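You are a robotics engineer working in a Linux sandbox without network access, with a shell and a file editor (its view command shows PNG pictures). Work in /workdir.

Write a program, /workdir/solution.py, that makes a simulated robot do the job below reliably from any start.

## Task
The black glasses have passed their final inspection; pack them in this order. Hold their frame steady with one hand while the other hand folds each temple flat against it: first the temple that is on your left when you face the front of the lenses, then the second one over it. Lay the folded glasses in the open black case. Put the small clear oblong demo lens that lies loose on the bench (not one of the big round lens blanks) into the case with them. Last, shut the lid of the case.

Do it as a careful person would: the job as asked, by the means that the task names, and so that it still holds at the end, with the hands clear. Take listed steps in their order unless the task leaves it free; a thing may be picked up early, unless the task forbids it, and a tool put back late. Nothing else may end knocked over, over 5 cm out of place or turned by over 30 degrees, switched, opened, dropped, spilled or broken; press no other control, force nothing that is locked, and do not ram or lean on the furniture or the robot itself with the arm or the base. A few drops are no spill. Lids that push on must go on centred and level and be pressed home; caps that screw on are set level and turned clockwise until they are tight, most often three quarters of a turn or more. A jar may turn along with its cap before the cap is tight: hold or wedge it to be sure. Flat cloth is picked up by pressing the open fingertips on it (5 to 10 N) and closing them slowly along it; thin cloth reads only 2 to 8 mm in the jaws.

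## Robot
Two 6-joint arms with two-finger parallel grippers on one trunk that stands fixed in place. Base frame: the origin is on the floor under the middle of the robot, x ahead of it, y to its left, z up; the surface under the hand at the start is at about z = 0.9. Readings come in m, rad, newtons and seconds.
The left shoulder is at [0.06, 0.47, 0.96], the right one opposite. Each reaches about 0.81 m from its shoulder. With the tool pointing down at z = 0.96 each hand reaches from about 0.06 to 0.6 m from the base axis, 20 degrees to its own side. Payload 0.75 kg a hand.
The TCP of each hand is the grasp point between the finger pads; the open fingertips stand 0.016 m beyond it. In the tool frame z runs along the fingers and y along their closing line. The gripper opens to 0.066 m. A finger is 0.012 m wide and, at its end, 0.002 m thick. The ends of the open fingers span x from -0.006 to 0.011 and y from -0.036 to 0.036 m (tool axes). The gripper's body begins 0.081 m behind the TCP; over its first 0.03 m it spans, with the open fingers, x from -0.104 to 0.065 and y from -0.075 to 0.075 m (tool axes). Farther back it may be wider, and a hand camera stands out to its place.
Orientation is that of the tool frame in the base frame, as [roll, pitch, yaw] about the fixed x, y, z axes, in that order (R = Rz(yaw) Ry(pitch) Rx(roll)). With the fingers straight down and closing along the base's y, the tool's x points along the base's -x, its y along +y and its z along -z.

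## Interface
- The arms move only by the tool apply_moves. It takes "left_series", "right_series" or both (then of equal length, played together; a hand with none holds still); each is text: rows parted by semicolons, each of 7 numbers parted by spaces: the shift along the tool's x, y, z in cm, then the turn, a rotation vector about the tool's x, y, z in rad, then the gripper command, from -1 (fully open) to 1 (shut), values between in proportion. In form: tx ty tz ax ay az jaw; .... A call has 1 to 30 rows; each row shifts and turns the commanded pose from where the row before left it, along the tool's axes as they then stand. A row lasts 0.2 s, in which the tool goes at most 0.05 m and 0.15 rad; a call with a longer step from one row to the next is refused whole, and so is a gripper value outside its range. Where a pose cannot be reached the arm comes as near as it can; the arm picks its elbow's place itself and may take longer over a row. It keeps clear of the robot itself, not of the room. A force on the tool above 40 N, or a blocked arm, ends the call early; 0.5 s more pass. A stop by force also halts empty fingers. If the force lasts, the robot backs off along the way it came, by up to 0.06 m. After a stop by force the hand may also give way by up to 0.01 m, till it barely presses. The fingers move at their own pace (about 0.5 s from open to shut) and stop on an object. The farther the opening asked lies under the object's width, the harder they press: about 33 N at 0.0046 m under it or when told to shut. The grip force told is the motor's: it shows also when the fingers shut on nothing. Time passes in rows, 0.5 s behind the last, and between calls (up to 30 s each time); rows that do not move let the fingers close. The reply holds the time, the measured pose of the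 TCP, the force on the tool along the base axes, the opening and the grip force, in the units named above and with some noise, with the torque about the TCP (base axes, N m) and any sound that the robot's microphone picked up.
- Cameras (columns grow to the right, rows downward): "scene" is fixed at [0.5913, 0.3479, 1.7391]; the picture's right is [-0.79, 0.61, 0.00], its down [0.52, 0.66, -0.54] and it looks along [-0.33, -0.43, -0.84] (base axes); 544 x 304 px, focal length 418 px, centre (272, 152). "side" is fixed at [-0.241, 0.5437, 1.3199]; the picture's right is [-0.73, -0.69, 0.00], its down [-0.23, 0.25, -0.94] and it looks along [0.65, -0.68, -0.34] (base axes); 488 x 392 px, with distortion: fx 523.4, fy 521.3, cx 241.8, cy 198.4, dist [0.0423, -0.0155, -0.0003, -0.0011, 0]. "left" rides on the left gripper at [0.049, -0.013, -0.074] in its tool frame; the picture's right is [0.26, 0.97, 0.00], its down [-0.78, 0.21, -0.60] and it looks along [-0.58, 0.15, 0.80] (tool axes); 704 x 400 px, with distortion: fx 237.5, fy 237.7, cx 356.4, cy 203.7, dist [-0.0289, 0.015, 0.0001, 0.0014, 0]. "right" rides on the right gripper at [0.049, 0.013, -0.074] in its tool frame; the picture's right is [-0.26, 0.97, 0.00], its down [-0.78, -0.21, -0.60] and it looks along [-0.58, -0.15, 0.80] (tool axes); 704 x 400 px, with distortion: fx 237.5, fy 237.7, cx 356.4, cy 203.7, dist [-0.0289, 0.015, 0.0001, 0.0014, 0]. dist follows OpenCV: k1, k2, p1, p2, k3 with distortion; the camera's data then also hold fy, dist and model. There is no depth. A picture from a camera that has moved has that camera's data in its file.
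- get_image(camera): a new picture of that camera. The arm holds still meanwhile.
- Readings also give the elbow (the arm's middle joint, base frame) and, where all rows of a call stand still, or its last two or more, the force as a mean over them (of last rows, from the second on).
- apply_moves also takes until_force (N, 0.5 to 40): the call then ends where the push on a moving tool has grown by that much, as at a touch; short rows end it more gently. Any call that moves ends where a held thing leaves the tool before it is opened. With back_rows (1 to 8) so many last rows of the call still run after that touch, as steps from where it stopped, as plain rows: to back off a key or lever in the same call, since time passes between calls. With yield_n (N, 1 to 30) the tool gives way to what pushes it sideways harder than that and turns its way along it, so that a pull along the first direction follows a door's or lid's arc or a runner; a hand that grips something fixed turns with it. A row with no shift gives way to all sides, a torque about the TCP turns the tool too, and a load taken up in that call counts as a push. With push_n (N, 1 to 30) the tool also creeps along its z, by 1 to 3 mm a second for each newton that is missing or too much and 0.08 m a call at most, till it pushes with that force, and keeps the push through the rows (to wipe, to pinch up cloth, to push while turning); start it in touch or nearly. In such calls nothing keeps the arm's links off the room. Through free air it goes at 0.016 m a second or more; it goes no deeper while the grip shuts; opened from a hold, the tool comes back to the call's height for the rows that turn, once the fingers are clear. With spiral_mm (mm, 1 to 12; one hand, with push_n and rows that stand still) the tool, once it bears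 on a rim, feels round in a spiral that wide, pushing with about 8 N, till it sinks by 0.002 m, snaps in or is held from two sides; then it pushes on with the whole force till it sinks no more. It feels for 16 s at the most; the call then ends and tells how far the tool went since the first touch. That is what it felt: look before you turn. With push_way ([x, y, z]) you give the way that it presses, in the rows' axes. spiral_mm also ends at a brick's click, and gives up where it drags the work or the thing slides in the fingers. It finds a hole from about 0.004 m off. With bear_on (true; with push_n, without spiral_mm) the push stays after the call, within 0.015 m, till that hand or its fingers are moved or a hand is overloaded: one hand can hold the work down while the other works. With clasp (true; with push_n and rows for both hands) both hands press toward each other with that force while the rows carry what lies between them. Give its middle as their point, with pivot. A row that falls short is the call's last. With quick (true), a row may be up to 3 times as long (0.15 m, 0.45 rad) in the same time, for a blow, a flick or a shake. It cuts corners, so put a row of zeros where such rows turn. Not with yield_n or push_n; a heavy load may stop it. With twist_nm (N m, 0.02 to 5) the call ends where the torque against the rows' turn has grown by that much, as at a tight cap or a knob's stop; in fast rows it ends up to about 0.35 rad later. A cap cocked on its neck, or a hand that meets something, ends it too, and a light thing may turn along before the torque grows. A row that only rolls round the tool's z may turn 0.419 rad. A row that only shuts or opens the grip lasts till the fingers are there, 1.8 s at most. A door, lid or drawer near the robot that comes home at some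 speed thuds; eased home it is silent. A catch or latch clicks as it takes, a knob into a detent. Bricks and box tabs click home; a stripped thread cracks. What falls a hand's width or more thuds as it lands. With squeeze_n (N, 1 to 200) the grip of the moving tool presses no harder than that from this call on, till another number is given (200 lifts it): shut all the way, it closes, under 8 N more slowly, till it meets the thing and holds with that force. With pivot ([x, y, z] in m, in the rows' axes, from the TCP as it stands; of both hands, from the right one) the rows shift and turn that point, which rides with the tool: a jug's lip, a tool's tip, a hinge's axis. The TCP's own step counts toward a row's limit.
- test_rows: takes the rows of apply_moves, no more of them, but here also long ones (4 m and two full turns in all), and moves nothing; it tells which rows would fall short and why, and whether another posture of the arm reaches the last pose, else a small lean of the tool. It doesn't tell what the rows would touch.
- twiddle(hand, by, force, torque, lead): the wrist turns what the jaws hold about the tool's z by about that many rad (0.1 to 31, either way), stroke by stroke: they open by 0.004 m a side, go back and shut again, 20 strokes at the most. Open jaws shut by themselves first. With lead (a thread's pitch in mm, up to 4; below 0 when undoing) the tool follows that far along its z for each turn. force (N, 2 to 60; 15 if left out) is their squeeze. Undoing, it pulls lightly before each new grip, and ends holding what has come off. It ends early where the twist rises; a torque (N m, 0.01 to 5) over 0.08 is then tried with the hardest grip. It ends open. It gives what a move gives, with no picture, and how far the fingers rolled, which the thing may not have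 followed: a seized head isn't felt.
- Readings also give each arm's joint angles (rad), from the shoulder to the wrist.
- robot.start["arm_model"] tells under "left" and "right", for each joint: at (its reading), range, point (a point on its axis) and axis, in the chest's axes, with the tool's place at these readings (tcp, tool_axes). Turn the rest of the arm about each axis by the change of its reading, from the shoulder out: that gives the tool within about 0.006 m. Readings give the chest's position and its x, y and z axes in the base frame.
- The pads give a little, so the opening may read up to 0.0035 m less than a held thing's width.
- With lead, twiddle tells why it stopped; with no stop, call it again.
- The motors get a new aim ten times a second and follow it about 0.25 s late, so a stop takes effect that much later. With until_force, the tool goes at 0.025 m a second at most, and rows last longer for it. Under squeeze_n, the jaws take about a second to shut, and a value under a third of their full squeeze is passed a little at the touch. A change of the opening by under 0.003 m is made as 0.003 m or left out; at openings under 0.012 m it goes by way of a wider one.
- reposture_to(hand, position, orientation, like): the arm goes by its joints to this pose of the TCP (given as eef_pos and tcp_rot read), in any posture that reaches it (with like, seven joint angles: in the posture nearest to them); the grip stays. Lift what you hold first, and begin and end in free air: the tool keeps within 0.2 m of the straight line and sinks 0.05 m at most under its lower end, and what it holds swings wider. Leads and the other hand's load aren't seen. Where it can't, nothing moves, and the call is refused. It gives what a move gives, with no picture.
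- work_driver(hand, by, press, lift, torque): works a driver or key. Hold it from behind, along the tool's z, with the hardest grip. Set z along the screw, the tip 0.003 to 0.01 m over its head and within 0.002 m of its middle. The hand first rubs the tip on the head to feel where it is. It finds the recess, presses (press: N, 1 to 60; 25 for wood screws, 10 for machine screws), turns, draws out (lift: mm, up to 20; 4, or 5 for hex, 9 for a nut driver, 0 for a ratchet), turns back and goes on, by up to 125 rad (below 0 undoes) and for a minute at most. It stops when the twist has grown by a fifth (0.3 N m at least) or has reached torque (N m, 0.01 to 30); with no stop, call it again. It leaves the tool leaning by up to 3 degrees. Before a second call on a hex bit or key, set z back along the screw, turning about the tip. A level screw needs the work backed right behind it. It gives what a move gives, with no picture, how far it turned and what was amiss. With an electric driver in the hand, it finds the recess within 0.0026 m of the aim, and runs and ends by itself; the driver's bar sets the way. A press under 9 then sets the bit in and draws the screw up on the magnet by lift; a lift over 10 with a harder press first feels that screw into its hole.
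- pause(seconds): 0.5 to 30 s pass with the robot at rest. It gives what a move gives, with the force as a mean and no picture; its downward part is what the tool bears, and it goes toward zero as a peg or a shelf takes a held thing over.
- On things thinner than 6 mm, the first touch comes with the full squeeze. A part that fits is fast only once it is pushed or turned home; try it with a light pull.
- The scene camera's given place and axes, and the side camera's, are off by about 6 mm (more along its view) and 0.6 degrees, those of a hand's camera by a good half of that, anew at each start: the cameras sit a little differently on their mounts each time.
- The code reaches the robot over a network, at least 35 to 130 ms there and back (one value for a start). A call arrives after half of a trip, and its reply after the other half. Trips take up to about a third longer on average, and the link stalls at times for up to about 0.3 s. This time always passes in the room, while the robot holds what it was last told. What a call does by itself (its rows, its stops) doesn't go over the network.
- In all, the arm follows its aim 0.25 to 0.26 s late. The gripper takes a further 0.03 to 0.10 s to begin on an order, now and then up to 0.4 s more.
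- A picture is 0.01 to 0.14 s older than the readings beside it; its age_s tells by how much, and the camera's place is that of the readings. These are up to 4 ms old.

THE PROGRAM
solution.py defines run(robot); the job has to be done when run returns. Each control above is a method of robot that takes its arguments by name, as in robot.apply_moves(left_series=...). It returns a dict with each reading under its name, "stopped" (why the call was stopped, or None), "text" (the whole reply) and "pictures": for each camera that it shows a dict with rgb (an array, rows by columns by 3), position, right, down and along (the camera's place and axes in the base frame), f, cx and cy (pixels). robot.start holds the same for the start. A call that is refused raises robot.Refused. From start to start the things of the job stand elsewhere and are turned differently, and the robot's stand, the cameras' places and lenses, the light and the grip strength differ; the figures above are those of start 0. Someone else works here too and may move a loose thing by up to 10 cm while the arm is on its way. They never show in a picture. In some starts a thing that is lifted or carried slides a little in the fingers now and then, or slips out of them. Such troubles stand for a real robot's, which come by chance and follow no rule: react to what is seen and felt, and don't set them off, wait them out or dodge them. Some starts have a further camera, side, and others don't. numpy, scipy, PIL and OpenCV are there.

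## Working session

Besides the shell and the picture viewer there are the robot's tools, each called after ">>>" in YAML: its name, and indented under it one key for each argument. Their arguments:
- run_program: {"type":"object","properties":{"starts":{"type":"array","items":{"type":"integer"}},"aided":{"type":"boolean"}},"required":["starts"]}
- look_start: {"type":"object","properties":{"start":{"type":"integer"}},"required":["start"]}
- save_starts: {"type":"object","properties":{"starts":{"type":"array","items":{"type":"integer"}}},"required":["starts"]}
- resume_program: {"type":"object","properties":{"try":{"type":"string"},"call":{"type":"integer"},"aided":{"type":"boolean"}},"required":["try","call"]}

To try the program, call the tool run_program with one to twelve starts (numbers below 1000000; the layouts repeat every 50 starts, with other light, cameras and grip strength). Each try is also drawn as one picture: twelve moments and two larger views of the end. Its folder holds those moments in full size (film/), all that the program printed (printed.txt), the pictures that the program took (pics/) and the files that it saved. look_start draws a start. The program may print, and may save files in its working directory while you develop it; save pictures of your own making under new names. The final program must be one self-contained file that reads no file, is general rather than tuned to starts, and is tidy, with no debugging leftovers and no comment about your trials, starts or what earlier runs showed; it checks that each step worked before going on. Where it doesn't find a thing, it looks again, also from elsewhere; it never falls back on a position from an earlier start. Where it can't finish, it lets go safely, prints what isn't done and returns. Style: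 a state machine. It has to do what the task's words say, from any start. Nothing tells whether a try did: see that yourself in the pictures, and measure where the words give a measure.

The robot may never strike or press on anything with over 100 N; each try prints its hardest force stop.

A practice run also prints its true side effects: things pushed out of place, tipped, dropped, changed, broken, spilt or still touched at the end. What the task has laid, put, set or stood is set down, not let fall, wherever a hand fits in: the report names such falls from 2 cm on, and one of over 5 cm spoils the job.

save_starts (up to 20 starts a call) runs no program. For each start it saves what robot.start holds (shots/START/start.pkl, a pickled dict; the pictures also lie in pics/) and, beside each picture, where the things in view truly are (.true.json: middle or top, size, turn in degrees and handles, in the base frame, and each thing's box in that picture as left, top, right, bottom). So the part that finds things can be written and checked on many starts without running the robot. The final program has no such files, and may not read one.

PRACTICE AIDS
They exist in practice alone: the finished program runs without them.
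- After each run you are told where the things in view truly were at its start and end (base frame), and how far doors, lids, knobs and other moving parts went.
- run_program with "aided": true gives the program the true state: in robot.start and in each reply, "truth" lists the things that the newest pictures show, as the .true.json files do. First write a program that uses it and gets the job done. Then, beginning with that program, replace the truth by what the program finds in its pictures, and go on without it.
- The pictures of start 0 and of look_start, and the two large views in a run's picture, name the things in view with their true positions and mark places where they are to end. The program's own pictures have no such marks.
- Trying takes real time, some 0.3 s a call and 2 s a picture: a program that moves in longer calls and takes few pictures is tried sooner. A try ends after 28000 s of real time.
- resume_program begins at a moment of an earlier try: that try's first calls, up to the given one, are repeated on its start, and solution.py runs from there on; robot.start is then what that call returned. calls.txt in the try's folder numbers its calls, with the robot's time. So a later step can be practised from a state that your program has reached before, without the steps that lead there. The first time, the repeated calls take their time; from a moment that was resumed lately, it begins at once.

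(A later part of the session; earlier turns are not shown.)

View /workdir/dev/ends_044.png

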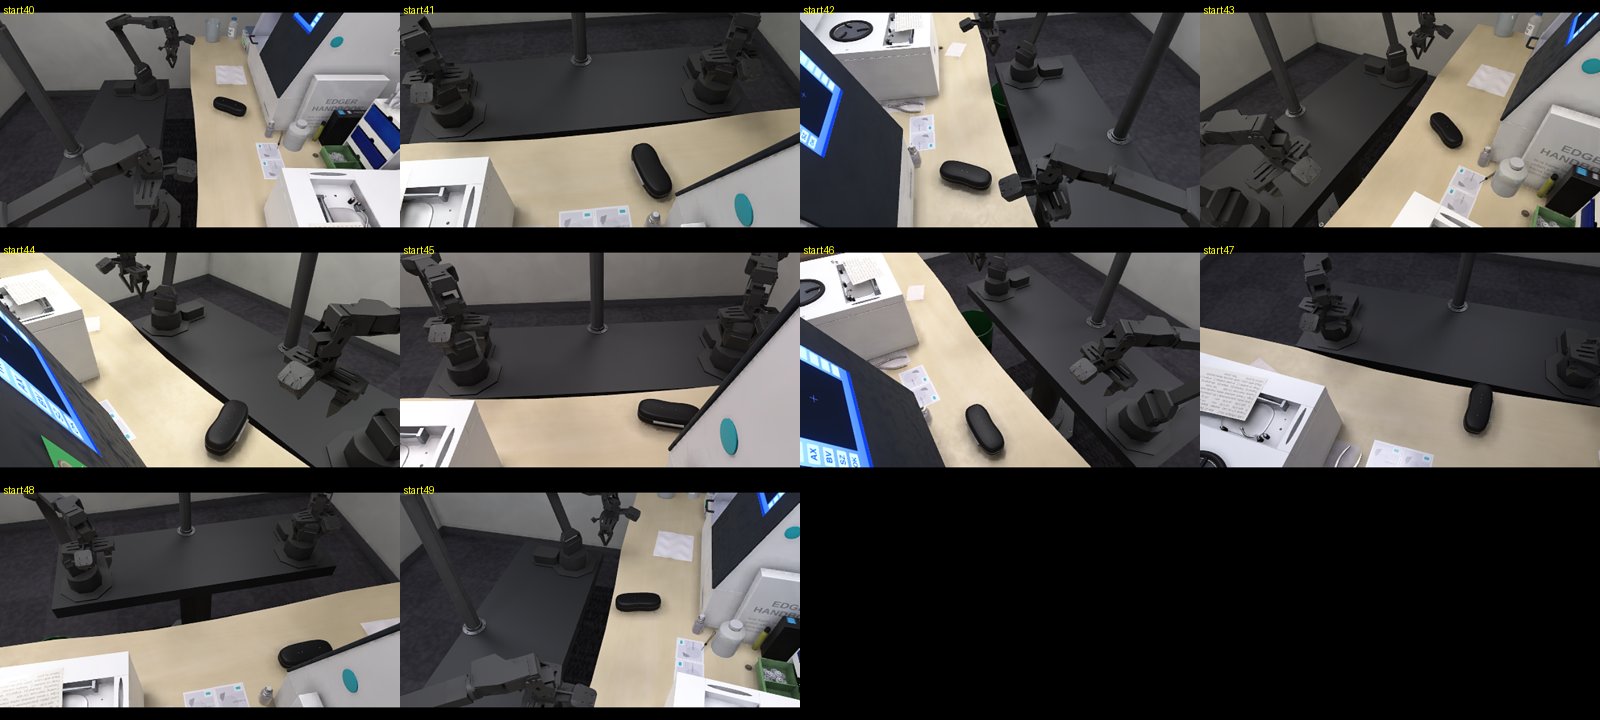

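>>> run_program:
  starts: [1090,1191,1292,1393,1494,1595,1696,1797,1898,1999,2003,2111]
  aided: false

```text
start 1090: the program ran to its end; ended at 329 s after 200 calls; force stops 0; side effects: none; picture: runs/045_start1090/film.png
truly, at the start (base frame, m): glasses middle [0.447, -0.124, 0.918], turned -89.0 degrees; left temple middle [0.516, -0.053, 0.907], turned to 0.0 degrees (shut 0.0, open 89.0); right temple middle [0.52, -0.192, 0.907], turned to 0.0 degrees (shut 0.0, open 89.0); black glasses case top [0.519, 0.203, 0.903], turned -31.0 degrees; demo lens middle [0.518, -0.29, 0.902], turned 155.0 degrees; glasses case middle [0.52, 0.204, 0.915], turned -31.0 degrees; black case lid middle [0.559, 0.269, 0.946], turned to 138.0 degrees (shut 0.0, open 138.0)
truly, at the end (base frame, m): glasses middle [0.508, 0.189, 0.921], turned -31.0 degrees; left temple middle [0.512, 0.199, 0.91], turned to 89.0 degrees (shut 0.0, open 89.0); right temple middle [0.518, 0.2, 0.91], turned to 85.2 degrees (shut 0.0, open 89.0); black glasses case top [0.516, 0.195, 0.903], turned -32.0 degrees; demo lens middle [0.525, 0.211, 0.911], turned -29.0 degrees; glasses case middle [0.516, 0.197, 0.915], turned -32.0 degrees; black case lid middle [0.516, 0.196, 0.944], turned to 0.2 degrees (shut 0.0, open 138.0); paper towel middle [0.567, 0.54, 0.902], its own corners [[0.483, 0.653, 0.904], [0.474, 0.435, 0.901], [0.651, 0.427, 0.9], [0.66, 0.646, 0.9]], 100% lying open; lens cloth middle [0.462, -0.675, 0.901], its own corners [[0.45, -0.601, 0.903], [0.398, -0.715, 0.902], [0.473, -0.747, 0.903], [0.522, -0.634, 0.9]], 97% lying open
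truly, parts that move: left temple turns from 0 (shut) to 89 (open) degrees: 0 at the start, 0 to 89 on the way, 89 at the end; right temple turns from 0 (shut) to 89 (open) degrees: 0 at the start, 0 to 85.2 on the way, 85.2 at the end; black case lid turns from 0 (shut) to 138 (open) degrees: 138 at the start, 0.2 to 138 on the way, 0.2 at the end; spray button slides from 0 (shut) to 5 (open) mm: -0 at the start, -0 to -0 on the way, -0 at the end; pliers handle turns from 0 (shut) to 30 (open) degrees: 0 at the start, 0 to 0 on the way, 0 at the end; edger window slides from 0 (shut) to 200 (open) mm: -0 at the start, -0 to -0 on the way, -0 at the end; edger start button slides from 0 (shut) to 2 (open) mm: -0 at the start, -0 to -0 on the way, -0 at the end
The glasses and the lens are packed, and the case is shut.

start 1191: the program ran to its end; ended at 434 s after 259 calls; force stops 0; side effects: none; picture: runs/045_start1191/film.png
truly, at the start (base frame, m): glasses middle [0.383, -0.04, 0.918], turned -93.0 degrees; left temple middle [0.459, 0.026, 0.907], turned to -0.0 degrees (shut 0.0, open 89.0); right temple middle [0.451, -0.113, 0.907], turned to 0.0 degrees (shut 0.0, open 89.0); black glasses case top [0.414, 0.128, 0.903], turned -156.0 degrees; demo lens middle [0.411, -0.175, 0.902], turned -58.0 degrees; glasses case middle [0.414, 0.127, 0.915], turned -156.0 degrees; black case lid middle [0.446, 0.058, 0.946], turned to 138.0 degrees (shut 0.0, open 138.0); spray button middle [0.57, 0.114, 0.982], slid to -0.0 (shut 0.0, open 0.005); lens spray middle [0.57, 0.114, 0.938], turned -90.0 degrees; lens envelope middle [0.547, -0.07, 0.9], turned -91.0 degrees; lens envelope middle [0.548, 0.022, 0.9], turned -92.0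 degrees; lid middle [0.656, 0.05, 1.037], turned -82.0 degrees; precision screwdriver middle [0.609, 0.072, 0.904], turned -29.0 degrees; rinse bottle middle [0.656, 0.05, 0.97], turned -82.0 degrees
truly, at the end (base frame, m): glasses middle [0.412, 0.155, 0.921], turned -169.0 degrees; left temple middle [0.416, 0.145, 0.91], turned to 89.0 degrees (shut 0.0, open 89.0); right temple middle [0.413, 0.139, 0.91], turned to 85.1 degrees (shut 0.0, open 89.0); black glasses case top [0.413, 0.143, 0.903], turned -169.0 degrees; demo lens middle [0.37, 0.061, 0.902], turned -53.0 degrees; glasses case middle [0.413, 0.141, 0.915], turned -169.0 degrees; black case lid middle [0.427, 0.067, 0.946], turned to 138.0 degrees (shut 0.0, open 138.0); lens cloth middle [0.362, -0.575, 0.901], its own corners [[0.35, -0.501, 0.903], [0.298, -0.615, 0.902], [0.373, -0.647, 0.903], [0.423, -0.534, 0.9]], 97% lying open; order card middle [0.541, -0.467, 1.148], turned -89.0 degrees; paper towel middle [0.467, 0.641, 0.902], its own corners [[0.383, 0.753, 0.904], [0.374, 0.535, 0.901], [0.55, 0.527, 0.9], [0.56, 0.746, 0.9]], 100% lying open; spray button middle [0.57, 0.114, 0.982], slid to -0.0 (shut 0.0, open 0.005); lens spray middle [0.57, 0.114, 0.938], turned -90.0 degrees
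truly, parts that move: left temple turns from 0 (shut) to 89 (open) degrees: -0 at the start, -0 to 89 on the way, 89 at the end; right temple turns from 0 (shut) to 89 (open) degrees: 0 at the start, 0 to 85.2 on the way, 85.1 at the end; black case lid turns from 0 (shut) to 138 (open) degrees: 138 at the start, 138 to 138 on the way, 138 at the end; spray button slides from 0 (shut) to 5 (open) mm: -0 at the start, -0 to -0 on the way, -0 at the end; pliers handle turns from 0 (shut) to 30 (open) degrees: 0 at the start, 0 to 0 on the way, 0 at the end
STOW_GLASSES: lost track of the case: seen elsewhere
TAKE_LENS: lost track of the demo lens: seen elsewhere
TAKE_LENS: there is no clear way to take the demo lens
TAKE_LENS: there is no clear way to take the demo lens
TAKE_LENS: there is no clear way to take the demo lens
TAKE_LENS: there is no clear way to take the demo lens
TAKE_LENS: there is no clear way to take the demo lens
TAKE_LENS: there is no clear way to take the demo lens
Not done: packing the demo lens, shutting the lid.

start 1292: the program ran to its end; ended at 358 s after 195 calls; force stops 0; side effects: none; picture: runs/045_start1292/film.png
truly, at the start (base frame, m): glasses middle [0.287, -0.127, 0.918], turned -84.0 degrees; left temple middle [0.35, -0.05, 0.907], turned to 0.0 degrees (shut 0.0, open 89.0); right temple middle [0.365, -0.189, 0.907], turned to 0.0 degrees (shut 0.0, open 89.0); black glasses case top [0.408, 0.115, 0.903], turned 149.0 degrees; demo lens middle [0.385, -0.25, 0.902], turned -73.0 degrees; glasses case middle [0.407, 0.114, 0.915], turned 149.0 degrees; black case lid middle [0.369, 0.048, 0.946], turned to 138.0 degrees (shut 0.0, open 138.0); paper towel middle [0.467, 0.54, 0.902], its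 own corners [[0.383, 0.653, 0.904], [0.374, 0.435, 0.901], [0.551, 0.427, 0.9], [0.56, 0.646, 0.9]], 100% lying open; edger window middle [0.621, 0.547, 1.207], slid to -0.0 (shut 0.0, open 0.2); lens envelope middle [0.547, -0.17, 0.9], turned -92.0 degrees; lens envelope middle [0.548, -0.078, 0.9], turned -92.0 degrees; spray button middle [0.57, 0.014, 0.982], slid to -0.0 (shut 0.0, open 0.005); lid middle [0.656, -0.05, 1.037], turned -82.0 degrees; lens spray middle [0.57, 0.014, 0.938], turned -90.0 degrees; rinse bottle middle [0.656, -0.05, 0.97], turned -82.0 degrees; backing strip middle [0.634, -0.296, 0.9], turned -94.0 degrees
truly, at the end (base frame, m): glasses middle [0.401, 0.106, 0.921], turned -31.0 degrees; left temple middle [0.404, 0.116, 0.91], turned to 88.9 degrees (shut 0.0, open 89.0); right temple middle [0.411, 0.118, 0.91], turned to 84.7 degrees (shut 0.0, open 89.0); black glasses case top [0.408, 0.117, 0.903], turned 149.0 degrees; demo lens middle [0.415, 0.129, 0.911], turned -30.0 degrees; glasses case middle [0.407, 0.116, 0.915], turned 149.0 degrees; black case lid middle [0.407, 0.117, 0.944], turned to 0.2 degrees (shut 0.0, open 138.0); paper towel middle [0.467, 0.54, 0.902], its own corners [[0.383, 0.653, 0.904], [0.374, 0.435, 0.901], [0.551, 0.427, 0.9], [0.56, 0.646, 0.9]], 100% lying open; order card middle [0.541, -0.567, 1.148], turned -89.0 degrees; lens cloth middle [0.362, -0.675, 0.901], its own corners [[0.35, -0.601, 0.903], [0.298, -0.715, 0.902], [0.373, -0.747, 0.903], [0.422, -0.634, 0.9]], 97% lying open; lens envelope middle [0.547, -0.17, 0.9], turned -92.0 degrees; backing strip middle [0.634, -0.296, 0.9], turned -94.0 degrees
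truly, parts that move: left temple turns from 0 (shut) to 89 (open) degrees: 0 at the start, 0 to 89 on the way, 88.9 at the end; right temple turns from 0 (shut) to 89 (open) degrees: 0 at the start, 0 to 84.8 on the way, 84.7 at the end; black case lid turns from 0 (shut) to 138 (open) degrees: 138 at the start, 0.2 to 138 on the way, 0.2 at the end; edger window slides from 0 (shut) to 200 (open) mm: -0 at the start, -0 to -0 on the way, -0 at the end; spray button slides from 0 (shut) to 5 (open) mm: -0 at the start, -0 to -0 on the way, -0 at the end; pliers handle turns from 0 (shut) to 30 (open) degrees: 0 at the start, 0 to 0 on the way, 0 at the end
TAKE_LENS: the grip has missed: the fingers stopped 0 mm apart
TAKE_LENS: lost track of the demo lens: seen elsewhere
The glasses and the lens are packed, and the case is shut.

start 1393: the program ran to its end; ended at 357 s after 223 calls; force stops 0; side effects: none; picture: runs/045_start1393/film.png
truly, at the start (base frame, m): glasses middle [0.385, -0.068, 0.918], turned -91.0 degrees; left temple middle [0.457, 0.001, 0.907], turned to 0.0 degrees (shut 0.0, open 89.0); right temple middle [0.455, -0.139, 0.907], turned to 0.0 degrees (shut 0.0, open 89.0); black glasses case top [0.453, 0.135, 0.903], turned -37.0 degrees; demo lens middle [0.467, -0.226, 0.902], turned 52.0 degrees; glasses case middle [0.454, 0.136, 0.915], turned -37.0 degrees; black case lid middle [0.5, 0.196, 0.946], turned to 138.0 degrees (shut 0.0, open 138.0); spray button middle [0.62, 0.064, 0.982], slid to -0.0 (shut 0.0, open 0.005); lens envelope middle [0.597, -0.12, 0.9], turned -92.0 degrees; lens spray middle [0.62, 0.064, 0.938], turned -90.0 degrees; lens envelope middle [0.598, -0.028, 0.9], turned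 -92.0 degrees
truly, at the end (base frame, m): glasses middle [0.462, 0.14, 0.921], turned 144.0 degrees; left temple middle [0.457, 0.13, 0.91], turned to 89.0 degrees (shut 0.0, open 89.0); right temple middle [0.451, 0.129, 0.91], turned to 85.2 degrees (shut 0.0, open 89.0); black glasses case top [0.455, 0.131, 0.903], turned -38.0 degrees; demo lens middle [0.446, 0.121, 0.911], turned 144.0 degrees; glasses case middle [0.455, 0.132, 0.915], turned -38.0 degrees; black case lid middle [0.455, 0.132, 0.944], turned to 0.2 degrees (shut 0.0, open 138.0); lens cloth middle [0.412, -0.625, 0.901], its own corners [[0.4, -0.551, 0.903], [0.348, -0.665, 0.902], [0.423, -0.697, 0.903], [0.472, -0.584, 0.9]], 97% lying open; order card middle [0.591, -0.517, 1.148], turned -89.0 degrees; paper towel middle [0.517, 0.59, 0.902], its own corners [[0.433, 0.703, 0.904], [0.424, 0.485, 0.901], [0.601, 0.477, 0.9], [0.61, 0.696, 0.9]], 100% lying open
truly, parts that move: left temple turns from 0 (shut) to 89 (open) degrees: 0 at the start, 0 to 89 on the way, 89 at the end; right temple turns from 0 (shut) to 89 (open) degrees: 0 at the start, 0 to 85.2 on the way, 85.2 at the end; black case lid turns from 0 (shut) to 138 (open) degrees: 138 at the start, 0.2 to 138 on the way, 0.2 at the end; spray button slides from 0 (shut) to 5 (open) mm: -0 at the start, -0 to -0 on the way, -0 at the end; pliers handle turns from 0 (shut) to 30 (open) degrees: 0 at the start, 0 to 0 on the way, 0 at the end; edger window slides from 0 (shut) to 200 (open) mm: -0 at the start, -0 to -0 on the way, -0 at the end
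TAKE_GLASSES: a move was cut short: stopped in row 4 (right hand): the held thing left the tool; the commanded pose is now the measured one
RECOVER: lost track of the glasses: slipped out of the fingers
The glasses and the lens are packed, and the case is shut.

start 1494: the program ran to its end; ended at 280 s after 162 calls; force stops 0; side effects: none; picture: runs/045_start1494/film.png
truly, at the start (base frame, m): glasses middle [0.34, -0.044, 0.918], turned -104.0 degrees; left temple middle [0.426, 0.007, 0.907], turned to 0.0 degrees (shut 0.0, open 89.0); right temple middle [0.393, -0.129, 0.907], turned to 0.0 degrees (shut 0.0, open 89.0); black glasses case top [0.314, 0.2, 0.903], turned 24.0 degrees; demo lens middle [0.402, -0.175, 0.902], turned -67.0 degrees; glasses case middle [0.313, 0.201, 0.915], turned 24.0 degrees; black case lid middle [0.282, 0.27, 0.946], turned to 138.0 degrees (shut 0.0, open 138.0); spray button middle [0.57, 0.114, 0.982], slid to -0.0 (shut 0.0, open 0.005); lens envelope middle [0.547, -0.07, 0.9], turned -92.0 degrees; lens envelope middle [0.548, 0.022, 0.9], turned -92.0 degrees; lens spray middle [0.57, 0.114, 0.938], turned -90.0 degrees; lid middle [0.656, 0.05, 1.037], turned -82.0 degrees; rinse bottle middle [0.656, 0.05, 0.97], turned -82.0 degrees
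truly, at the end (base frame, m): glasses middle [0.316, 0.188, 0.921], turned 25.0 degrees; left temple middle [0.31, 0.197, 0.91], turned to 89.0 degrees (shut 0.0, open 89.0); right temple middle [0.312, 0.203, 0.91], turned to 85.2 degrees (shut 0.0, open 89.0); black glasses case top [0.312, 0.199, 0.903], turned 24.0 degrees; demo lens middle [0.304, 0.212, 0.911], turned 26.0 degrees; glasses case middle [0.312, 0.201, 0.915], turned 24.0 degrees; black case lid middle [0.312, 0.2, 0.944], turned to 0.2 degrees (shut 0.0, open 138.0); lens cloth middle [0.362, -0.575, 0.901], its own corners [[0.35, -0.501, 0.903], [0.298, -0.615, 0.902], [0.373, -0.647, 0.903], [0.422, -0.534, 0.9]], 97% lying open; order card middle [0.541, -0.467, 1.148], turned -89.0 degrees; paper towel middle [0.467, 0.64, 0.902], its own corners [[0.383, 0.753, 0.904], [0.374, 0.535, 0.901], [0.551, 0.527, 0.9], [0.56, 0.746, 0.9]], 100% lying open; spray button middle [0.57, 0.114, 0.982], slid to -0.0 (shut 0.0, open 0.005); lens spray middle [0.57, 0.114, 0.938], turned -90.0 degrees
truly, parts that move: left temple turns from 0 (shut) to 89 (open) degrees: 0 at the start, 0 to 89 on the way, 89 at the end; right temple turns from 0 (shut) to 89 (open) degrees: 0 at the start, 0 to 85.2 on the way, 85.2 at the end; black case lid turns from 0 (shut) to 138 (open) degrees: 138 at the start, 0.2 to 138 on the way, 0.2 at the end; spray button slides from 0 (shut) to 5 (open) mm: -0 at the start, -0 to -0 on the way, -0 at the end; pliers handle turns from 0 (shut) to 30 (open) degrees: 0 at the start, 0 to 0 on the way, 0 at the end
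SET_DOWN: a move was cut short: stopped in row 9 (right hand): the held thing left the tool; the commanded pose is now the measured one
RECOVER: lost track of the demo lens: slipped out of the fingers
The glasses and the lens are packed, and the case is shut.

start 1595: the program ran to its end; ended at 301 s after 169 calls; force stops 0; side effects: none; picture: runs/045_start1595/film.png
truly, at the start (base frame, m): glasses middle [0.287, -0.118, 0.918], turned -118.0 degrees; left temple middle [0.382, -0.089, 0.907], turned to 0.0 degrees (shut 0.0, open 89.0); right temple middle [0.317, -0.213, 0.907], turned to 0.0 degrees (shut 0.0, open 89.0); black glasses case top [0.364, 0.164, 0.903], turned -106.0 degrees; demo lens middle [0.363, -0.252, 0.902], turned 64.0 degrees; glasses case middle [0.366, 0.164, 0.915], turned -106.0 degrees; black case lid middle [0.438, 0.143, 0.946], turned to 138.0 degrees (shut 0.0, open 138.0); paper towel middle [0.467, 0.591, 0.902], its own corners [[0.383, 0.703, 0.904], [0.374, 0.485, 0.901], [0.55, 0.477, 0.9], [0.56, 0.696, 0.9]], 100% lying open; edger window middle [0.621, 0.597, 1.207], slid to -0.0 (shut 0.0, open 0.2); lens envelope middle [0.547, -0.12, 0.9], turned -91.0 degrees; lens envelope middle [0.548, -0.028, 0.9], turned -92.0 degrees; spray button middle [0.57, 0.064, 0.982], slid to -0.0 (shut 0.0, open 0.005); lid middle [0.656, 0.0, 1.037], turned -82.0 degrees; order card middle [0.541, -0.517, 1.148], turned -89.0 degrees; lens spray middle [0.57, 0.064, 0.938], turned -90.0 degrees; backing strip middle [0.634, -0.246, 0.9], turned -94.0 degrees
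truly, at the end (base frame, m): glasses middle [0.348, 0.169, 0.921], turned -105.0 degrees; left temple middle [0.359, 0.169, 0.91], turned to 89.0 degrees (shut 0.0, open 89.0); right temple middle [0.362, 0.163, 0.91], turned to 85.2 degrees (shut 0.0, open 89.0); black glasses case top [0.356, 0.167, 0.903], turned -105.0 degrees; demo lens middle [0.375, 0.163, 0.911], turned -103.0 degrees; glasses case middle [0.358, 0.166, 0.915], turned -105.0 degrees; black case lid middle [0.357, 0.166, 0.944], turned to 0.2 degrees (shut 0.0, open 138.0); lens cloth middle [0.362, -0.625, 0.901], its own corners [[0.35, -0.551, 0.903], [0.298, -0.665, 0.902], [0.373, -0.697, 0.903], [0.423, -0.584, 0.9]], 97% lying open; order card middle [0.541, -0.517, 1.148], turned -89.0 degrees; paper towel middle [0.467, 0.591, 0.902], its own corners [[0.383, 0.703, 0.904], [0.374, 0.485, 0.901], [0.55, 0.477, 0.9], [0.56, 0.696, 0.9]], 100% lying open; used lens block middle [0.434, -0.655, 0.904], turned -90.0 degrees; lens envelope middle [0.547, -0.12, 0.9], turned -91.0 degrees
truly, parts that move: left temple turns from 0 (shut) to 89 (open) degrees: 0 at the start, 0 to 89 on the way, 89 at the end; right temple turns from 0 (shut) to 89 (open) degrees: 0 at the start, 0 to 85.2 on the way, 85.2 at the end; black case lid turns from 0 (shut) to 138 (open) degrees: 138 at the start, 0.2 to 138 on the way, 0.2 at the end; edger window slides from 0 (shut) to 200 (open) mm: -0 at the start, -0 to -0 on the way, -0 at the end; spray button slides from 0 (shut) to 5 (open) mm: -0 at the start, -0 to -0 on the way, -0 at the end; pliers handle turns from 0 (shut) to 30 (open) degrees: 0 at the start, 0 to 0 on the way, 0 at the end
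The glasses and the lens are packed, and the case is shut.

start 1696: the program ran to its end; ended at 467 s after 258 calls; force stops 0; side effects: none; picture: runs/045_start1696/film.png
truly, at the start (base frame, m): glasses middle [0.426, -0.053, 0.918], turned -81.0 degrees; left temple middle [0.486, 0.027, 0.907], turned to 0.0 degrees (shut 0.0, open 89.0); right temple middle [0.507, -0.112, 0.907], turned to 0.0 degrees (shut 0.0, open 89.0); black glasses case top [0.527, 0.249, 0.903], turned -91.0 degrees; demo lens middle [0.482, -0.206, 0.902], turned 11.0 degrees; glasses case middle [0.529, 0.249, 0.915], turned -91.0 degrees; black case lid middle [0.604, 0.248, 0.946], turned to 138.0 degrees (shut 0.0, open 138.0); spray button middle [0.67, 0.114, 0.982], slid to -0.0 (shut 0.0, open 0.005)
truly, at the end (base frame, m): glasses middle [0.541, 0.244, 0.921], turned -94.0 degrees; left temple middle [0.552, 0.245, 0.91], turned to 89.0 degrees (shut 0.0, open 89.0); right temple middle [0.556, 0.24, 0.91], turned to 85.2 degrees (shut 0.0, open 89.0); black glasses case top [0.531, 0.248, 0.903], turned -95.0 degrees; demo lens middle [0.561, 0.244, 0.919], turned 85.0 degrees; glasses case middle [0.533, 0.247, 0.915], turned -95.0 degrees; black case lid middle [0.532, 0.247, 0.944], turned to 0.2 degrees (shut 0.0, open 138.0); lens cloth middle [0.462, -0.575, 0.901], its own corners [[0.45, -0.501, 0.903], [0.398, -0.615, 0.902], [0.473, -0.647, 0.903], [0.522, -0.534, 0.9]], 97% lying open; order card middle [0.641, -0.467, 1.148], turned -89.0 degrees; used lens block middle [0.534, -0.605, 0.904], turned -90.0 degrees
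truly, parts that move: left temple turns from 0 (shut) to 89 (open) degrees: 0 at the start, 0 to 89 on the way, 89 at the end; right temple turns from 0 (shut) to 89 (open) degrees: 0 at the start, 0 to 85.2 on the way, 85.2 at the end; black case lid turns from 0 (shut) to 138 (open) degrees: 138 at the start, 0.2 to 138 on the way, 0.2 at the end; spray button slides from 0 (shut) to 5 (open) mm: -0 at the start, -0 to -0 on the way, -0 at the end; pliers handle turns from 0 (shut) to 30 (open) degrees: 0 at the start, 0 to 0 on the way, 0 at the end; edger window slides from 0 (shut) to 200 (open) mm: -0 at the start, -0 to -0 on the way, -0 at the end
TAKE_LENS: a move was cut short: stopped in row 4 (right hand): the held thing left the tool; the commanded pose is now the measured one
RECOVER: lost track of the demo lens: slipped out of the fingers
SET_DOWN: a move was cut short: stopped in row 9 (right hand): the held thing left the tool; the commanded pose is now the measured one
RECOVER: lost track of the demo lens: slipped out of the fingers
The glasses and the lens are packed, and the case is shut.

start 1797: the program ran to its end; ended at 300 s after 175 calls; force stops 0; side effects: none; picture: runs/045_start1797/film.png
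truly, at the start (base frame, m): glasses middle [0.394, -0.002, 0.918], turned -107.0 degrees; left temple middle [0.482, 0.045, 0.907], turned to 0.0 degrees (shut 0.0, open 89.0); right temple middle [0.442, -0.089, 0.907], turned to 0.0 degrees (shut 0.0, open 89.0); black glasses case top [0.33, 0.129, 0.903], turned -5.0 degrees; demo lens middle [0.443, -0.229, 0.902], turned 137.0 degrees; glasses case middle [0.33, 0.131, 0.915], turned -5.0 degrees; black case lid middle [0.337, 0.206, 0.946], turned to 138.0 degrees (shut 0.0, open 138.0); spray button middle [0.57, 0.064, 0.982], slid to -0.0 (shut 0.0, open 0.005); lens envelope middle [0.547, -0.12, 0.9], turned -92.0 degrees; lens spray middle [0.57, 0.064, 0.938], turned -90.0 degrees; lens envelope middle [0.548, -0.028, 0.9], turned -92.0 degrees; lid middle [0.656, 0.0, 1.037], turned -82.0 degrees
truly, at the end (base frame, m): glasses middle [0.324, 0.114, 0.921], turned -6.0 degrees; left temple middle [0.323, 0.125, 0.91], turned to 88.8 degrees (shut 0.0, open 89.0); right temple middle [0.328, 0.129, 0.91], turned to 84.6 degrees (shut 0.0, open 89.0); black glasses case top [0.329, 0.125, 0.903], turned -5.0 degrees; demo lens middle [0.328, 0.143, 0.91], turned 176.0 degrees; glasses case middle [0.329, 0.127, 0.915], turned -5.0 degrees; black case lid middle [0.329, 0.126, 0.944], turned to 0.2 degrees (shut 0.0, open 138.0); lens cloth middle [0.362, -0.625, 0.901], its own corners [[0.35, -0.551, 0.903], [0.298, -0.665, 0.902], [0.373, -0.697, 0.903], [0.422, -0.584, 0.9]], 97% lying open; order card middle [0.541, -0.517, 1.148], turned -89.0 degrees; paper towel middle [0.467, 0.59, 0.902], its own corners [[0.383, 0.703, 0.904], [0.374, 0.485, 0.901], [0.551, 0.477, 0.9], [0.56, 0.696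, 0.9]], 100% lying open; used lens block middle [0.434, -0.655, 0.904], turned -90.0 degrees; lens envelope middle [0.547, -0.12, 0.9], turned -92.0 degrees
truly, parts that move: left temple turns from 0 (shut) to 89 (open) degrees: 0 at the start, 0 to 89 on the way, 88.8 at the end; right temple turns from 0 (shut) to 89 (open) degrees: 0 at the start, 0 to 85.2 on the way, 84.6 at the end; black case lid turns from 0 (shut) to 138 (open) degrees: 138 at the start, 0.2 to 138 on the way, 0.2 at the end; spray button slides from 0 (shut) to 5 (open) mm: -0 at the start, -0 to -0 on the way, -0 at the end; pliers handle turns from 0 (shut) to 30 (open) degrees: 0 at the start, 0 to 0 on the way, 0 at the end
The glasses and the lens are packed, and the case is shut.

start 1898: the program ran to its end; ended at 386 s after 236 calls; force stops 0; side effects: none; picture: runs/045_start1898/film.png
truly, at the start (base frame, m): glasses middle [0.456, -0.087, 0.918], turned -81.0 degrees; left temple middle [0.516, -0.007, 0.907], turned to 0.0 degrees (shut 0.0, open 89.0); right temple middle [0.537, -0.146, 0.907], turned to 0.0 degrees (shut 0.0, open 89.0); black glasses case top [0.611, 0.233, 0.903], turned 92.0 degrees; demo lens middle [0.501, -0.25, 0.902], turned -40.0 degrees; glasses case middle [0.609, 0.233, 0.915], turned 92.0 degrees; black case lid middle [0.534, 0.23, 0.946], turned to 138.0 degrees (shut 0.0, open 138.0); lens cloth middle [0.512, -0.625, 0.901], its own corners [[0.5, -0.551, 0.903], [0.448, -0.665, 0.902], [0.523, -0.697, 0.903], [0.573, -0.584, 0.9]], 97% lying open; order card middle [0.691, -0.517, 1.148], turned -89.0 degrees; used lens block middle [0.584, -0.655, 0.904], turned -90.0 degrees
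truly, at the end (base frame, m): glasses middle [0.625, 0.23, 0.921], turned 89.0 degrees; left temple middle [0.614, 0.228, 0.91], turned to 89.0 degrees (shut 0.0, open 89.0); right temple middle [0.61, 0.232, 0.91], turned to 85.2 degrees (shut 0.0, open 89.0); black glasses case top [0.611, 0.234, 0.903], turned 93.0 degrees; demo lens middle [0.599, 0.232, 0.911], turned -87.0 degrees; glasses case middle [0.609, 0.234, 0.915], turned 93.0 degrees; black case lid middle [0.61, 0.234, 0.944], turned to 0.2 degrees (shut 0.0, open 138.0); lens cloth middle [0.512, -0.625, 0.901], its own corners [[0.5, -0.551, 0.903], [0.448, -0.665, 0.902], [0.523, -0.697, 0.903], [0.573, -0.584, 0.9]], 97% lying open
truly, parts that move: left temple turns from 0 (shut) to 89 (open) degrees: 0 at the start, 0 to 89 on the way, 89 at the end; right temple turns from 0 (shut) to 89 (open) degrees: 0 at the start, 0 to 85.2 on the way, 85.2 at the end; black case lid turns from 0 (shut) to 138 (open) degrees: 138 at the start, 0.2 to 138 on the way, 0.2 at the end; spray button slides from 0 (shut) to 5 (open) mm: -0 at the start, -0 to -0 on the way, -0 at the end; pliers handle turns from 0 (shut) to 30 (open) degrees: 0 at the start, 0 to 0 on the way, 0 at the end; edger window slides from 0 (shut) to 200 (open) mm: -0 at the start, -0 to -0 on the way, -0 at the end
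The glasses and the lens are packed, and the case is shut.

start 1999: the program ran to its end; ended at 307 s after 175 calls; force stops 0; side effects: none; picture: runs/045_start1999/film.png
truly, at the start (base frame, m): glasses middle [0.369, 0.016, 0.918], turned -94.0 degrees; left temple middle [0.444, 0.081, 0.907], turned to 0.0 degrees (shut 0.0, open 89.0); right temple middle [0.435, -0.058, 0.907], turned to 0.0 degrees (shut 0.0, open 89.0); black glasses case top [0.397, 0.199, 0.903], turned 15.0 degrees; demo lens middle [0.427, -0.142, 0.902], turned 177.0 degrees; glasses case middle [0.397, 0.201, 0.915], turned 15.0 degrees; black case lid middle [0.376, 0.274, 0.946], turned to 138.0 degrees (shut 0.0, open 138.0); order card middle [0.591, -0.467, 1.148], turned -89.0 degrees; lens cloth middle [0.412, -0.575, 0.901], its own corners [[0.4, -0.501, 0.903], [0.348, -0.615, 0.902], [0.423, -0.647, 0.903], [0.473, -0.534, 0.9]], 97% lying open; used lens block middle [0.484, -0.605, 0.904], turned -90.0 degrees; spray button middle [0.62, 0.114, 0.982], slid to -0.0 (shut 0.0, open 0.005); lens spray middle [0.62, 0.114, 0.938], turned -90.0 degrees; lens envelope middle [0.598, 0.022, 0.9], turned -92.0 degrees; lid middle [0.706, 0.05, 1.037], turned -82.0 degrees
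truly, at the end (base frame, m): glasses middle [0.399, 0.187, 0.921], turned 13.0 degrees; left temple middle [0.394, 0.196, 0.91], turned to 89.0 degrees (shut 0.0, open 89.0); right temple middle [0.398, 0.202, 0.91], turned to 85.1 degrees (shut 0.0, open 89.0); black glasses case top [0.397, 0.196, 0.903], turned 15.0 degrees; demo lens middle [0.391, 0.212, 0.911], turned 16.0 degrees; glasses case middle [0.397, 0.197, 0.915], turned 15.0 degrees; black case lid middle [0.397, 0.197, 0.944], turned to 0.2 degrees (shut 0.0, open 138.0); lens cloth middle [0.412, -0.575, 0.901], its own corners [[0.4, -0.501, 0.903], [0.348, -0.615, 0.902], [0.423, -0.647, 0.903], [0.473, -0.534, 0.9]], 97% lying open; order card middle [0.591, -0.467, 1.148], turned -89.0 degrees; paper towel middle [0.517, 0.641, 0.902], its own corners [[0.433, 0.753, 0.904], [0.424, 0.535, 0.901], [0.6, 0.527, 0.9], [0.61, 0.746, 0.9]], 100% lying open
truly, parts that move: left temple turns from 0 (shut) to 89 (open) degrees: 0 at the start, 0 to 89 on the way, 89 at the end; right temple turns from 0 (shut) to 89 (open) degrees: 0 at the start, 0 to 85.2 on the way, 85.1 at the end; black case lid turns from 0 (shut) to 138 (open) degrees: 138 at the start, 0.2 to 138 on the way, 0.2 at the end; spray button slides from 0 (shut) to 5 (open) mm: -0 at the start, -0 to -0 on the way, -0 at the end; pliers handle turns from 0 (shut) to 30 (open) degrees: 0 at the start, 0 to 0 on the way, 0 at the end
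SET_DOWN: a move was cut short: stopped in row 8 (right hand): the held thing left the tool; the commanded pose is now the measured one
RECOVER: lost track of the demo lens: slipped out of the fingers
The glasses and the lens are packed, and the case is shut.

start 2003: the program ran to its end; ended at 290 s after 168 calls; force stops 0; side effects: none; picture: runs/045_start2003/film.png
truly, at the start (base frame, m): glasses middle [0.335, -0.118, 0.918], turned -91.0 degrees; left temple middle [0.407, -0.049, 0.907], turned to 0.0 degrees (shut 0.0, open 89.0); right temple middle [0.405, -0.189, 0.907], turned to 0.0 degrees (shut 0.0, open 89.0); black glasses case top [0.357, 0.168, 0.903], turned 47.0 degrees; demo lens middle [0.354, -0.31, 0.902], turned -144.0 degrees; glasses case middle [0.356, 0.169, 0.915], turned 47.0 degrees; black case lid middle [0.3, 0.221, 0.946], turned to 138.0 degrees (shut 0.0, open 138.0); paper towel middle [0.467, 0.54, 0.902], its own corners [[0.383, 0.653, 0.904], [0.374, 0.435, 0.901], [0.551, 0.427, 0.9], [0.56, 0.646, 0.9]], 100% lying open; edger window middle [0.621, 0.547, 1.207], slid to -0.0 (shut 0.0, open 0.2); spray button middle [0.57, 0.014, 0.982], slid to -0.0 (shut 0.0, open 0.005); lens envelope middle [0.548, -0.078, 0.9], turned -92.0 degrees; lens envelope middle [0.547, -0.17, 0.9], turned -92.0 degrees; lens spray middle [0.57, 0.014, 0.938], turned -90.0 degrees; lid middle [0.656, -0.05, 1.037], turned -82.0 degrees; precision screwdriver middle [0.609, -0.028, 0.904], turned -29.0 degrees; rinse bottle middle [0.656, -0.05, 0.97], turned -82.0 degrees
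truly, at the end (base frame, m): glasses middle [0.362, 0.159, 0.921], turned 46.0 degrees; left temple middle [0.353, 0.165, 0.91], turned to 89.0 degrees (shut 0.0, open 89.0); right temple middle [0.353, 0.171, 0.91], turned to 85.1 degrees (shut 0.0, open 89.0); black glasses case top [0.357, 0.169, 0.903], turned 48.0 degrees; demo lens middle [0.344, 0.181, 0.91], turned -130.0 degrees; glasses case middle [0.356, 0.17, 0.915], turned 48.0 degrees; black case lid middle [0.356, 0.17, 0.944], turned to 0.2 degrees (shut 0.0, open 138.0); paper towel middle [0.467, 0.54, 0.902], its own corners [[0.383, 0.653, 0.904], [0.374, 0.435, 0.901], [0.551, 0.427, 0.9], [0.56, 0.646, 0.9]], 100% lying open; order card middle [0.541, -0.567, 1.148], turned -89.0 degrees; lens cloth middle [0.362, -0.675, 0.901], its own corners [[0.35, -0.601, 0.903], [0.298, -0.715, 0.902], [0.373, -0.747, 0.903], [0.422, -0.634, 0.9]], 97% lying open; lens envelope middle [0.547, -0.17, 0.9], turned -92.0 degrees; used lens block middle [0.434, -0.705, 0.904], turned -90.0 degrees; edger window middle [0.621, 0.547, 1.207], slid to -0.0 (shut 0.0, open 0.2)
truly, parts that move: left temple turns from 0 (shut) to 89 (open) degrees: 0 at the start, 0 to 89 on the way, 89 at the end; right temple turns from 0 (shut) to 89 (open) degrees: 0 at the start, 0 to 85.2 on the way, 85.1 at the end; black case lid turns from 0 (shut) to 138 (open) degrees: 138 at the start, 0.2 to 138 on the way, 0.2 at the end; edger window slides from 0 (shut) to 200 (open) mm: -0 at the start, -0 to -0 on the way, -0 at the end; spray button slides from 0 (shut) to 5 (open) mm: -0 at the start, -0 to -0 on the way, -0 at the end; pliers handle turns from 0 (shut) to 30 (open) degrees: 0 at the start, 0 to 0 on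 the way, 0 at the end
The glasses and the lens are packed, and the case is shut.

start 2111: the program ran to its end; ended at 338 s after 196 calls; force stops 0; side effects: none; picture: runs/045_start2111/film.png
truly, at the start (base frame, m): glasses middle [0.424, -0.037, 0.918], turned -95.0 degrees; left temple middle [0.501, 0.026, 0.907], turned to 0.0 degrees (shut 0.0, open 89.0); right temple middle [0.488, -0.113, 0.907], turned to 0.0 degrees (shut 0.0, open 89.0); black glasses case top [0.507, 0.305, 0.903], turned -8.0 degrees; demo lens middle [0.532, -0.277, 0.902], turned -110.0 degrees; glasses case middle [0.507, 0.307, 0.915], turned -8.0 degrees; black case lid middle [0.518, 0.382, 0.946], turned to 138.0 degrees (shut 0.0, open 138.0); lens cloth middle [0.462, -0.575, 0.901], its own corners [[0.45, -0.501, 0.903], [0.398, -0.615, 0.902], [0.473, -0.647, 0.903], [0.523, -0.534, 0.9]], 97% lying open; order card middle [0.641, -0.467, 1.148], turned -89.0 degrees; used lens block middle [0.534, -0.605, 0.904], turned -90.0 degrees; spray button middle [0.67, 0.114, 0.982], slid to -0.0 (shut 0.0, open 0.005)
truly, at the end (base frame, m): glasses middle [0.513, 0.318, 0.921], turned 173.0 degrees; left temple middle [0.514, 0.307, 0.91], turned to 89.0 degrees (shut 0.0, open 89.0); right temple middle [0.509, 0.304, 0.91], turned to 85.2 degrees (shut 0.0, open 89.0); black glasses case top [0.509, 0.306, 0.903], turned -8.0 degrees; demo lens middle [0.508, 0.293, 0.911], turned -4.0 degrees; glasses case middle [0.509, 0.308, 0.915], turned -8.0 degrees; black case lid middle [0.509, 0.307, 0.944], turned to 0.2 degrees (shut 0.0, open 138.0); lens cloth middle [0.462, -0.575, 0.901], its own corners [[0.45, -0.501, 0.903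], [0.398, -0.615, 0.902], [0.473, -0.647, 0.903], [0.523, -0.534, 0.9]], 97% lying open; order card middle [0.641, -0.467, 1.148], turned -89.0 degrees; used lens block middle [0.534, -0.605, 0.904], turned -90.0 degrees
truly, parts that move: left temple turns from 0 (shut) to 89 (open) degrees: 0 at the start, 0 to 89 on the way, 89 at the end; right temple turns from 0 (shut) to 89 (open) degrees: 0 at the start, 0 to 85.2 on the way, 85.2 at the end; black case lid turns from 0 (shut) to 138 (open) degrees: 138 at the start, 0.2 to 138 on the way, 0.2 at the end; spray button slides from 0 (shut) to 5 (open) mm: -0 at the start, -0 to -0 on the way, -0 at the end; pliers handle turns from 0 (shut) to 30 (open) degrees: 0 at the start, 0 to 0 on the way, 0 at the end; edger window slides from 0 (shut) to 200 (open) mm: -0 at the start, -0 to -0 on the way, -0 at the end
The glasses and the lens are packed, and the case is shut.
```

View /workdir/runs/045_start1191/film.png

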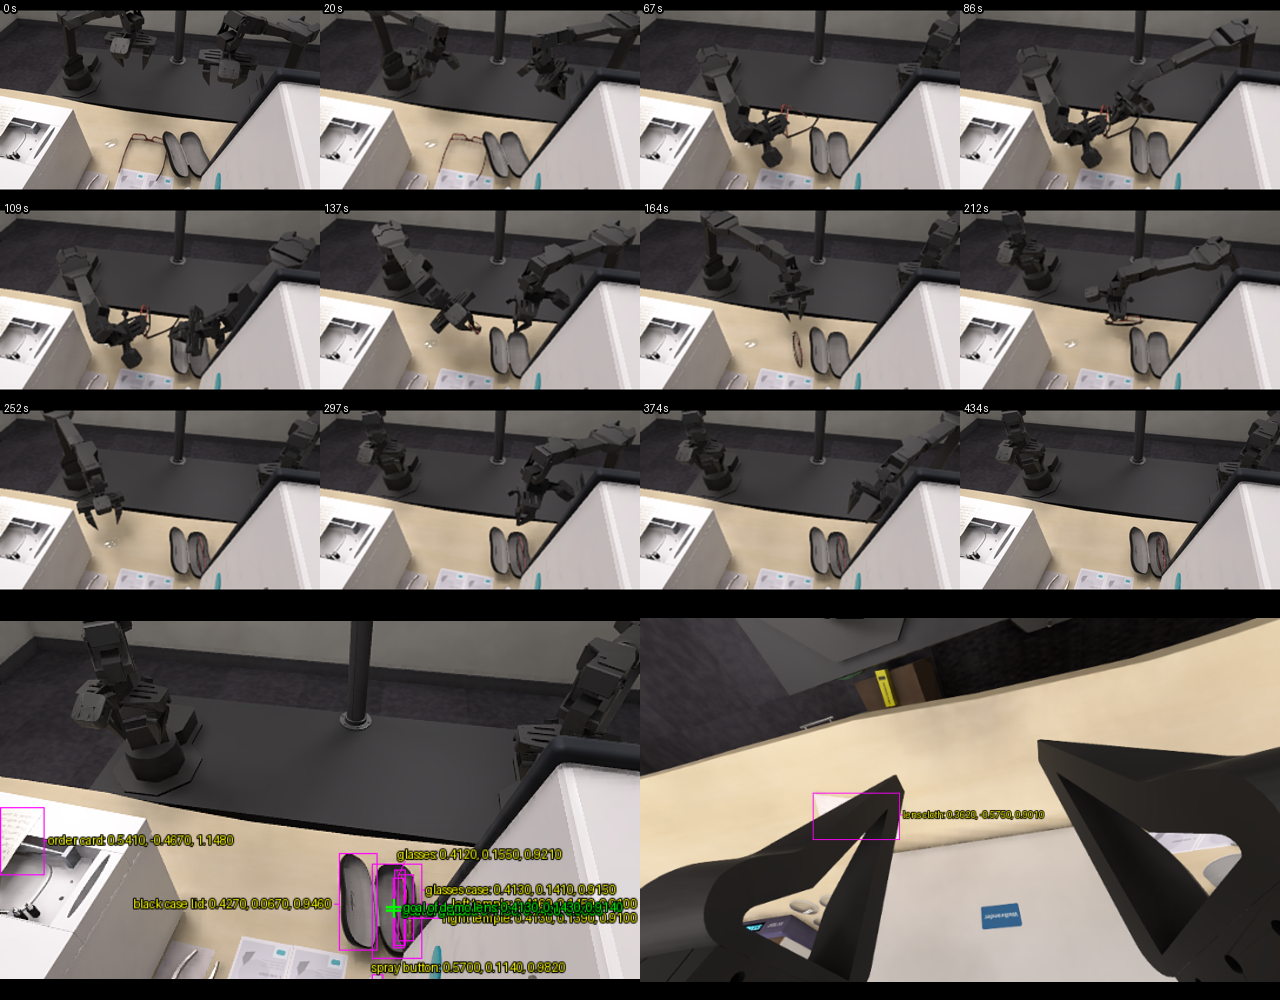

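```bash
cd /workdir/dev; wc -l parts/*; cat parts/p8*
```

```text
   128 parts/p1_geometry.py
   257 parts/p2_arm.py
   186 parts/p3_camera.py
    83 parts/p4_room.py
   420 parts/p5_things.py
   467 parts/p6_planner.py
   382 parts/p7_skills.py
   222 parts/p8_job.py
  2145 total


# ---------------------------------------------------------------- the job

class State(enum.Enum):
    SURVEY = enum.auto()
    TAKE_GLASSES = enum.auto()
    FOLD_FIRST = enum.auto()
    FOLD_SECOND = enum.auto()
    STOW_GLASSES = enum.auto()
    TAKE_LENS = enum.auto()
    STOW_LENS = enum.auto()
    CHECK_CASE = enum.auto()
    RAISE_LID = enum.auto()
    SHUT_LID = enum.auto()
    RIGHT_CASE = enum.auto()
    SET_DOWN = enum.auto()
    RECOVER = enum.auto()
    LOOK_AGAIN = enum.auto()
    FINISH = enum.auto()
    DONE = enum.auto()


class Job:
    """The state machine. Each state is a method that does its step and returns the next state."""

    # How often a state may be entered before the job is given up; 12 for any other.
    VISITS = {State.SURVEY: 2, State.SHUT_LID: 5, State.LOOK_AGAIN: 5, State.RECOVER: 30}

    def __init__(self, robot):
        self.troubles = (Setback, robot.Refused, ValueError)  # a fit to useless pictures raises the last
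        self.body = Body(robot)
        self.hands = Hands(self.body)
        self.errand = None   # what the latest thing was taken for
        self.station = None  # where the glasses are being held for folding

    @property
    def plan(self):
        return self.hands.plan

    def run(self):
        state, visits = State.SURVEY, collections.Counter()
        while state is not State.DONE:
            visits[state] += 1
            if visits[state] > self.VISITS.get(state, 12):
                state = State.FINISH
            try:
                state = getattr(self, state.name.lower())()
            except self.troubles as trouble:
                print(f"{state.name}: {trouble}")
                state = State.LOOK_AGAIN if isinstance(trouble, Blocked) else State.RECOVER

    def next_step(self):
        """The state that follows from how things stand."""
        plan = self.plan
        case = plan.things[Case]
        due = next((kind for kind in (Glasses, Lens) if kind not in plan.packed), None)
        for load in plan.held.values():
            spot = self.errand.spot
            if case.tipped or type(load) is not due or spot and (load.ready or not spot.ready):
                return State.SET_DOWN
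            if not load.ready:
                return State.FOLD_SECOND if load.folded(LEFT_TEMPLE) else State.FOLD_FIRST
            return State.STOW_GLASSES if due is Glasses else State.STOW_LENS
        if case.tipped:
            return State.RIGHT_CASE
        if not self.hands.checked:
            return State.CHECK_CASE
        if due:
            return State.TAKE_GLASSES if due is Glasses else State.TAKE_LENS
        if self.hands.shut:
            return State.FINISH
        return State.RAISE_LID if case.angles[0] > rad(92) else State.SHUT_LID

    def survey(self):
        self.hands.survey()
        return State.RECOVER if self.plan.missing else self.next_step()

    def take(self, kind):
        self.errand, self.station = self.plan.errand(self.plan.things[kind]), None
        self.hands.pick(self.errand.arm, kind, self.errand.grip)
        return self.next_step()

    def take_glasses(self):
        return self.take(Glasses)

    def take_lens(self):
        return self.take(Lens)

    def set_down(self):
        arm = self.errand.arm
        self.hands.park(self.body.other(arm))
        self.hands.set_down(arm, self.plan.free_spot(arm, self.errand.spot))
        return self.next_step()

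    def fold(self, temple):
        """Fold a temple where the last one went well, or else at a new station."""
        holder, plan = self.errand.arm, self.plan
        station, self.station = self.station, None
        if station is None:
            station = plan.station(holder, plan.held[holder])[0]
            if station is None:
                return State.SET_DOWN
            self.hands.park(self.body.other(holder))
            self.hands.travel(holder, holder.solve(station @ inverse(plan.held[holder].pose)))
        if self.hands.refit_load(holder, self.body.look(holder)):
            raise Setback("the glasses have slid in the fingers")
        plan.handicap(holder, station, 1)
        self.hands.fold(holder, temple)
        plan.handicap(holder, station, -1)
        self.station = station
        return self.next_step()

    def fold_first(self):
        return self.fold(LEFT_TEMPLE)

    def fold_second(self):
        return self.fold(RIGHT_TEMPLE)

    def stow(self):
        """Lay the load in the case, or down again if the grip does not suit the case."""
        arm, plan = self.errand.arm, self.plan
        if Glasses not in plan.packed and plan.stowage(arm, plan.held[arm], -0.004)[0] is not None:
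            self.hands.refit_load(arm, self.hands.inspect(arm, Case, 2)[-1])
        berth = plan.stowage(arm, plan.held[arm], -0.004)[0]
        if berth is None:
            return State.SET_DOWN
        self.hands.stow(arm, *berth)
        return self.next_step()

    stow_glasses = stow_lens = stow

    def check_case(self):
        self.hands.check_packed(self.errand.arm)
        return self.next_step()

    def right_case(self):
        """Bring a case that has tipped onto its lid back onto its bottom."""
        self.hands.push(self.plan.rim_sweep)
        self.plan.note(self.plan.things[Case].standing(Case.OPEN))
        self.hands.measure_lid()
        return self.next_step()

    def raise_lid(self):
        """Turn the lid past upright in the fingers: a push on it as it lies back would only shove the case."""
        now = self.plan.things[Case].angles[0]
        goals = [(rad(76), 0.0), (rad(82), 0.0), (rad(88), 0.0), (rad(88), 0.025)]
        goals += [(now - stroke, 0.0) for stroke in rad([35, 20, 13, 8]) if now - stroke > rad(88)]
        turning = self.plan.lid_turn(goals)
        if turning is None:
            if now < rad(102 if self.plan.room.margin > 0.001 else 112):
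                return State.SHUT_LID
            raise Blocked("there is no clear grip on the lid")
        self.hands.turn_lid(*turning)
        self.hands.measure_lid()
        return self.next_step()

    def shut_lid(self):
        self.hands.push(self.plan.lid_sweep)
        self.plan.lid_pushes += 1
        self.hands.measure_lid()
        return self.next_step()

    def recover(self):
        """Get the hands clear, find what has gone from its place, and go on from there."""
        hands = self.hands
        if self.plan is None:
            return State.SURVEY
        if hands.vain_searches >= 4:
            return State.FINISH
        for arm in self.body.arms[::-1]:
            hands.draw_back(arm)
        for arm in list(self.plan.held):
            hands.refit_load(arm, self.body.look(arm))
        for kind in (Case, Glasses, Lens):
            if kind in self.plan.missing:
                hands.find(kind)
        return self.next_step()

    def look_again(self):
        """Map the bench round the things from close by, and make do with a narrower margin."""
        room = self.plan.room
        room.margin = max(room.margin - 0.004, 0.0)
        looks = {kind: self.hands.look_round(self.hands.nearest(thing.middle()), thing.points(), 3)
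                 for kind, thing in self.plan.things.items() if kind not in self.plan.packed}
        for views in looks.values():
            room.carve(views)
        room.leave_out(self.plan.things.values())
        for kind, views in looks.items():
            if views:
                self.hands.track(kind, views)
        return State.RECOVER

    def finish(self):
        """Let go of what is still held, take the hands away, and say what is left undone."""
        undone = self.undone()
        for arm, step in itertools.product(self.body.arms[::-1] if self.plan else (), (self.let_go, self.hands.park)):
            try:
                step(arm)
            except self.troubles as trouble:
                print(f"FINISH: {trouble}")
        for kind in self.hands.unsure:
            print(f"Not made sure of: the {kind.NAME} did not show clearly in the case.")
        if undone:
            print("Not done: " + ", ".join(undone) + ".")
        elif not self.hands.unsure:
            print("The glasses and the lens are packed, and the case is shut.")
        return State.DONE

    def let_go(self, arm):
        if arm in self.plan.held:
            self.hands.set_down(arm, self.plan.free_spot(arm))

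    def undone(self):
        packed = self.plan.packed if self.plan else ()
        steps = {"folding and packing the glasses": Glasses in packed, "packing the demo lens": Lens in packed,
                 "shutting the lid": self.hands.shut}
        return [step for step, done in steps.items() if not done]


def run(robot):
    Job(robot).run()
```

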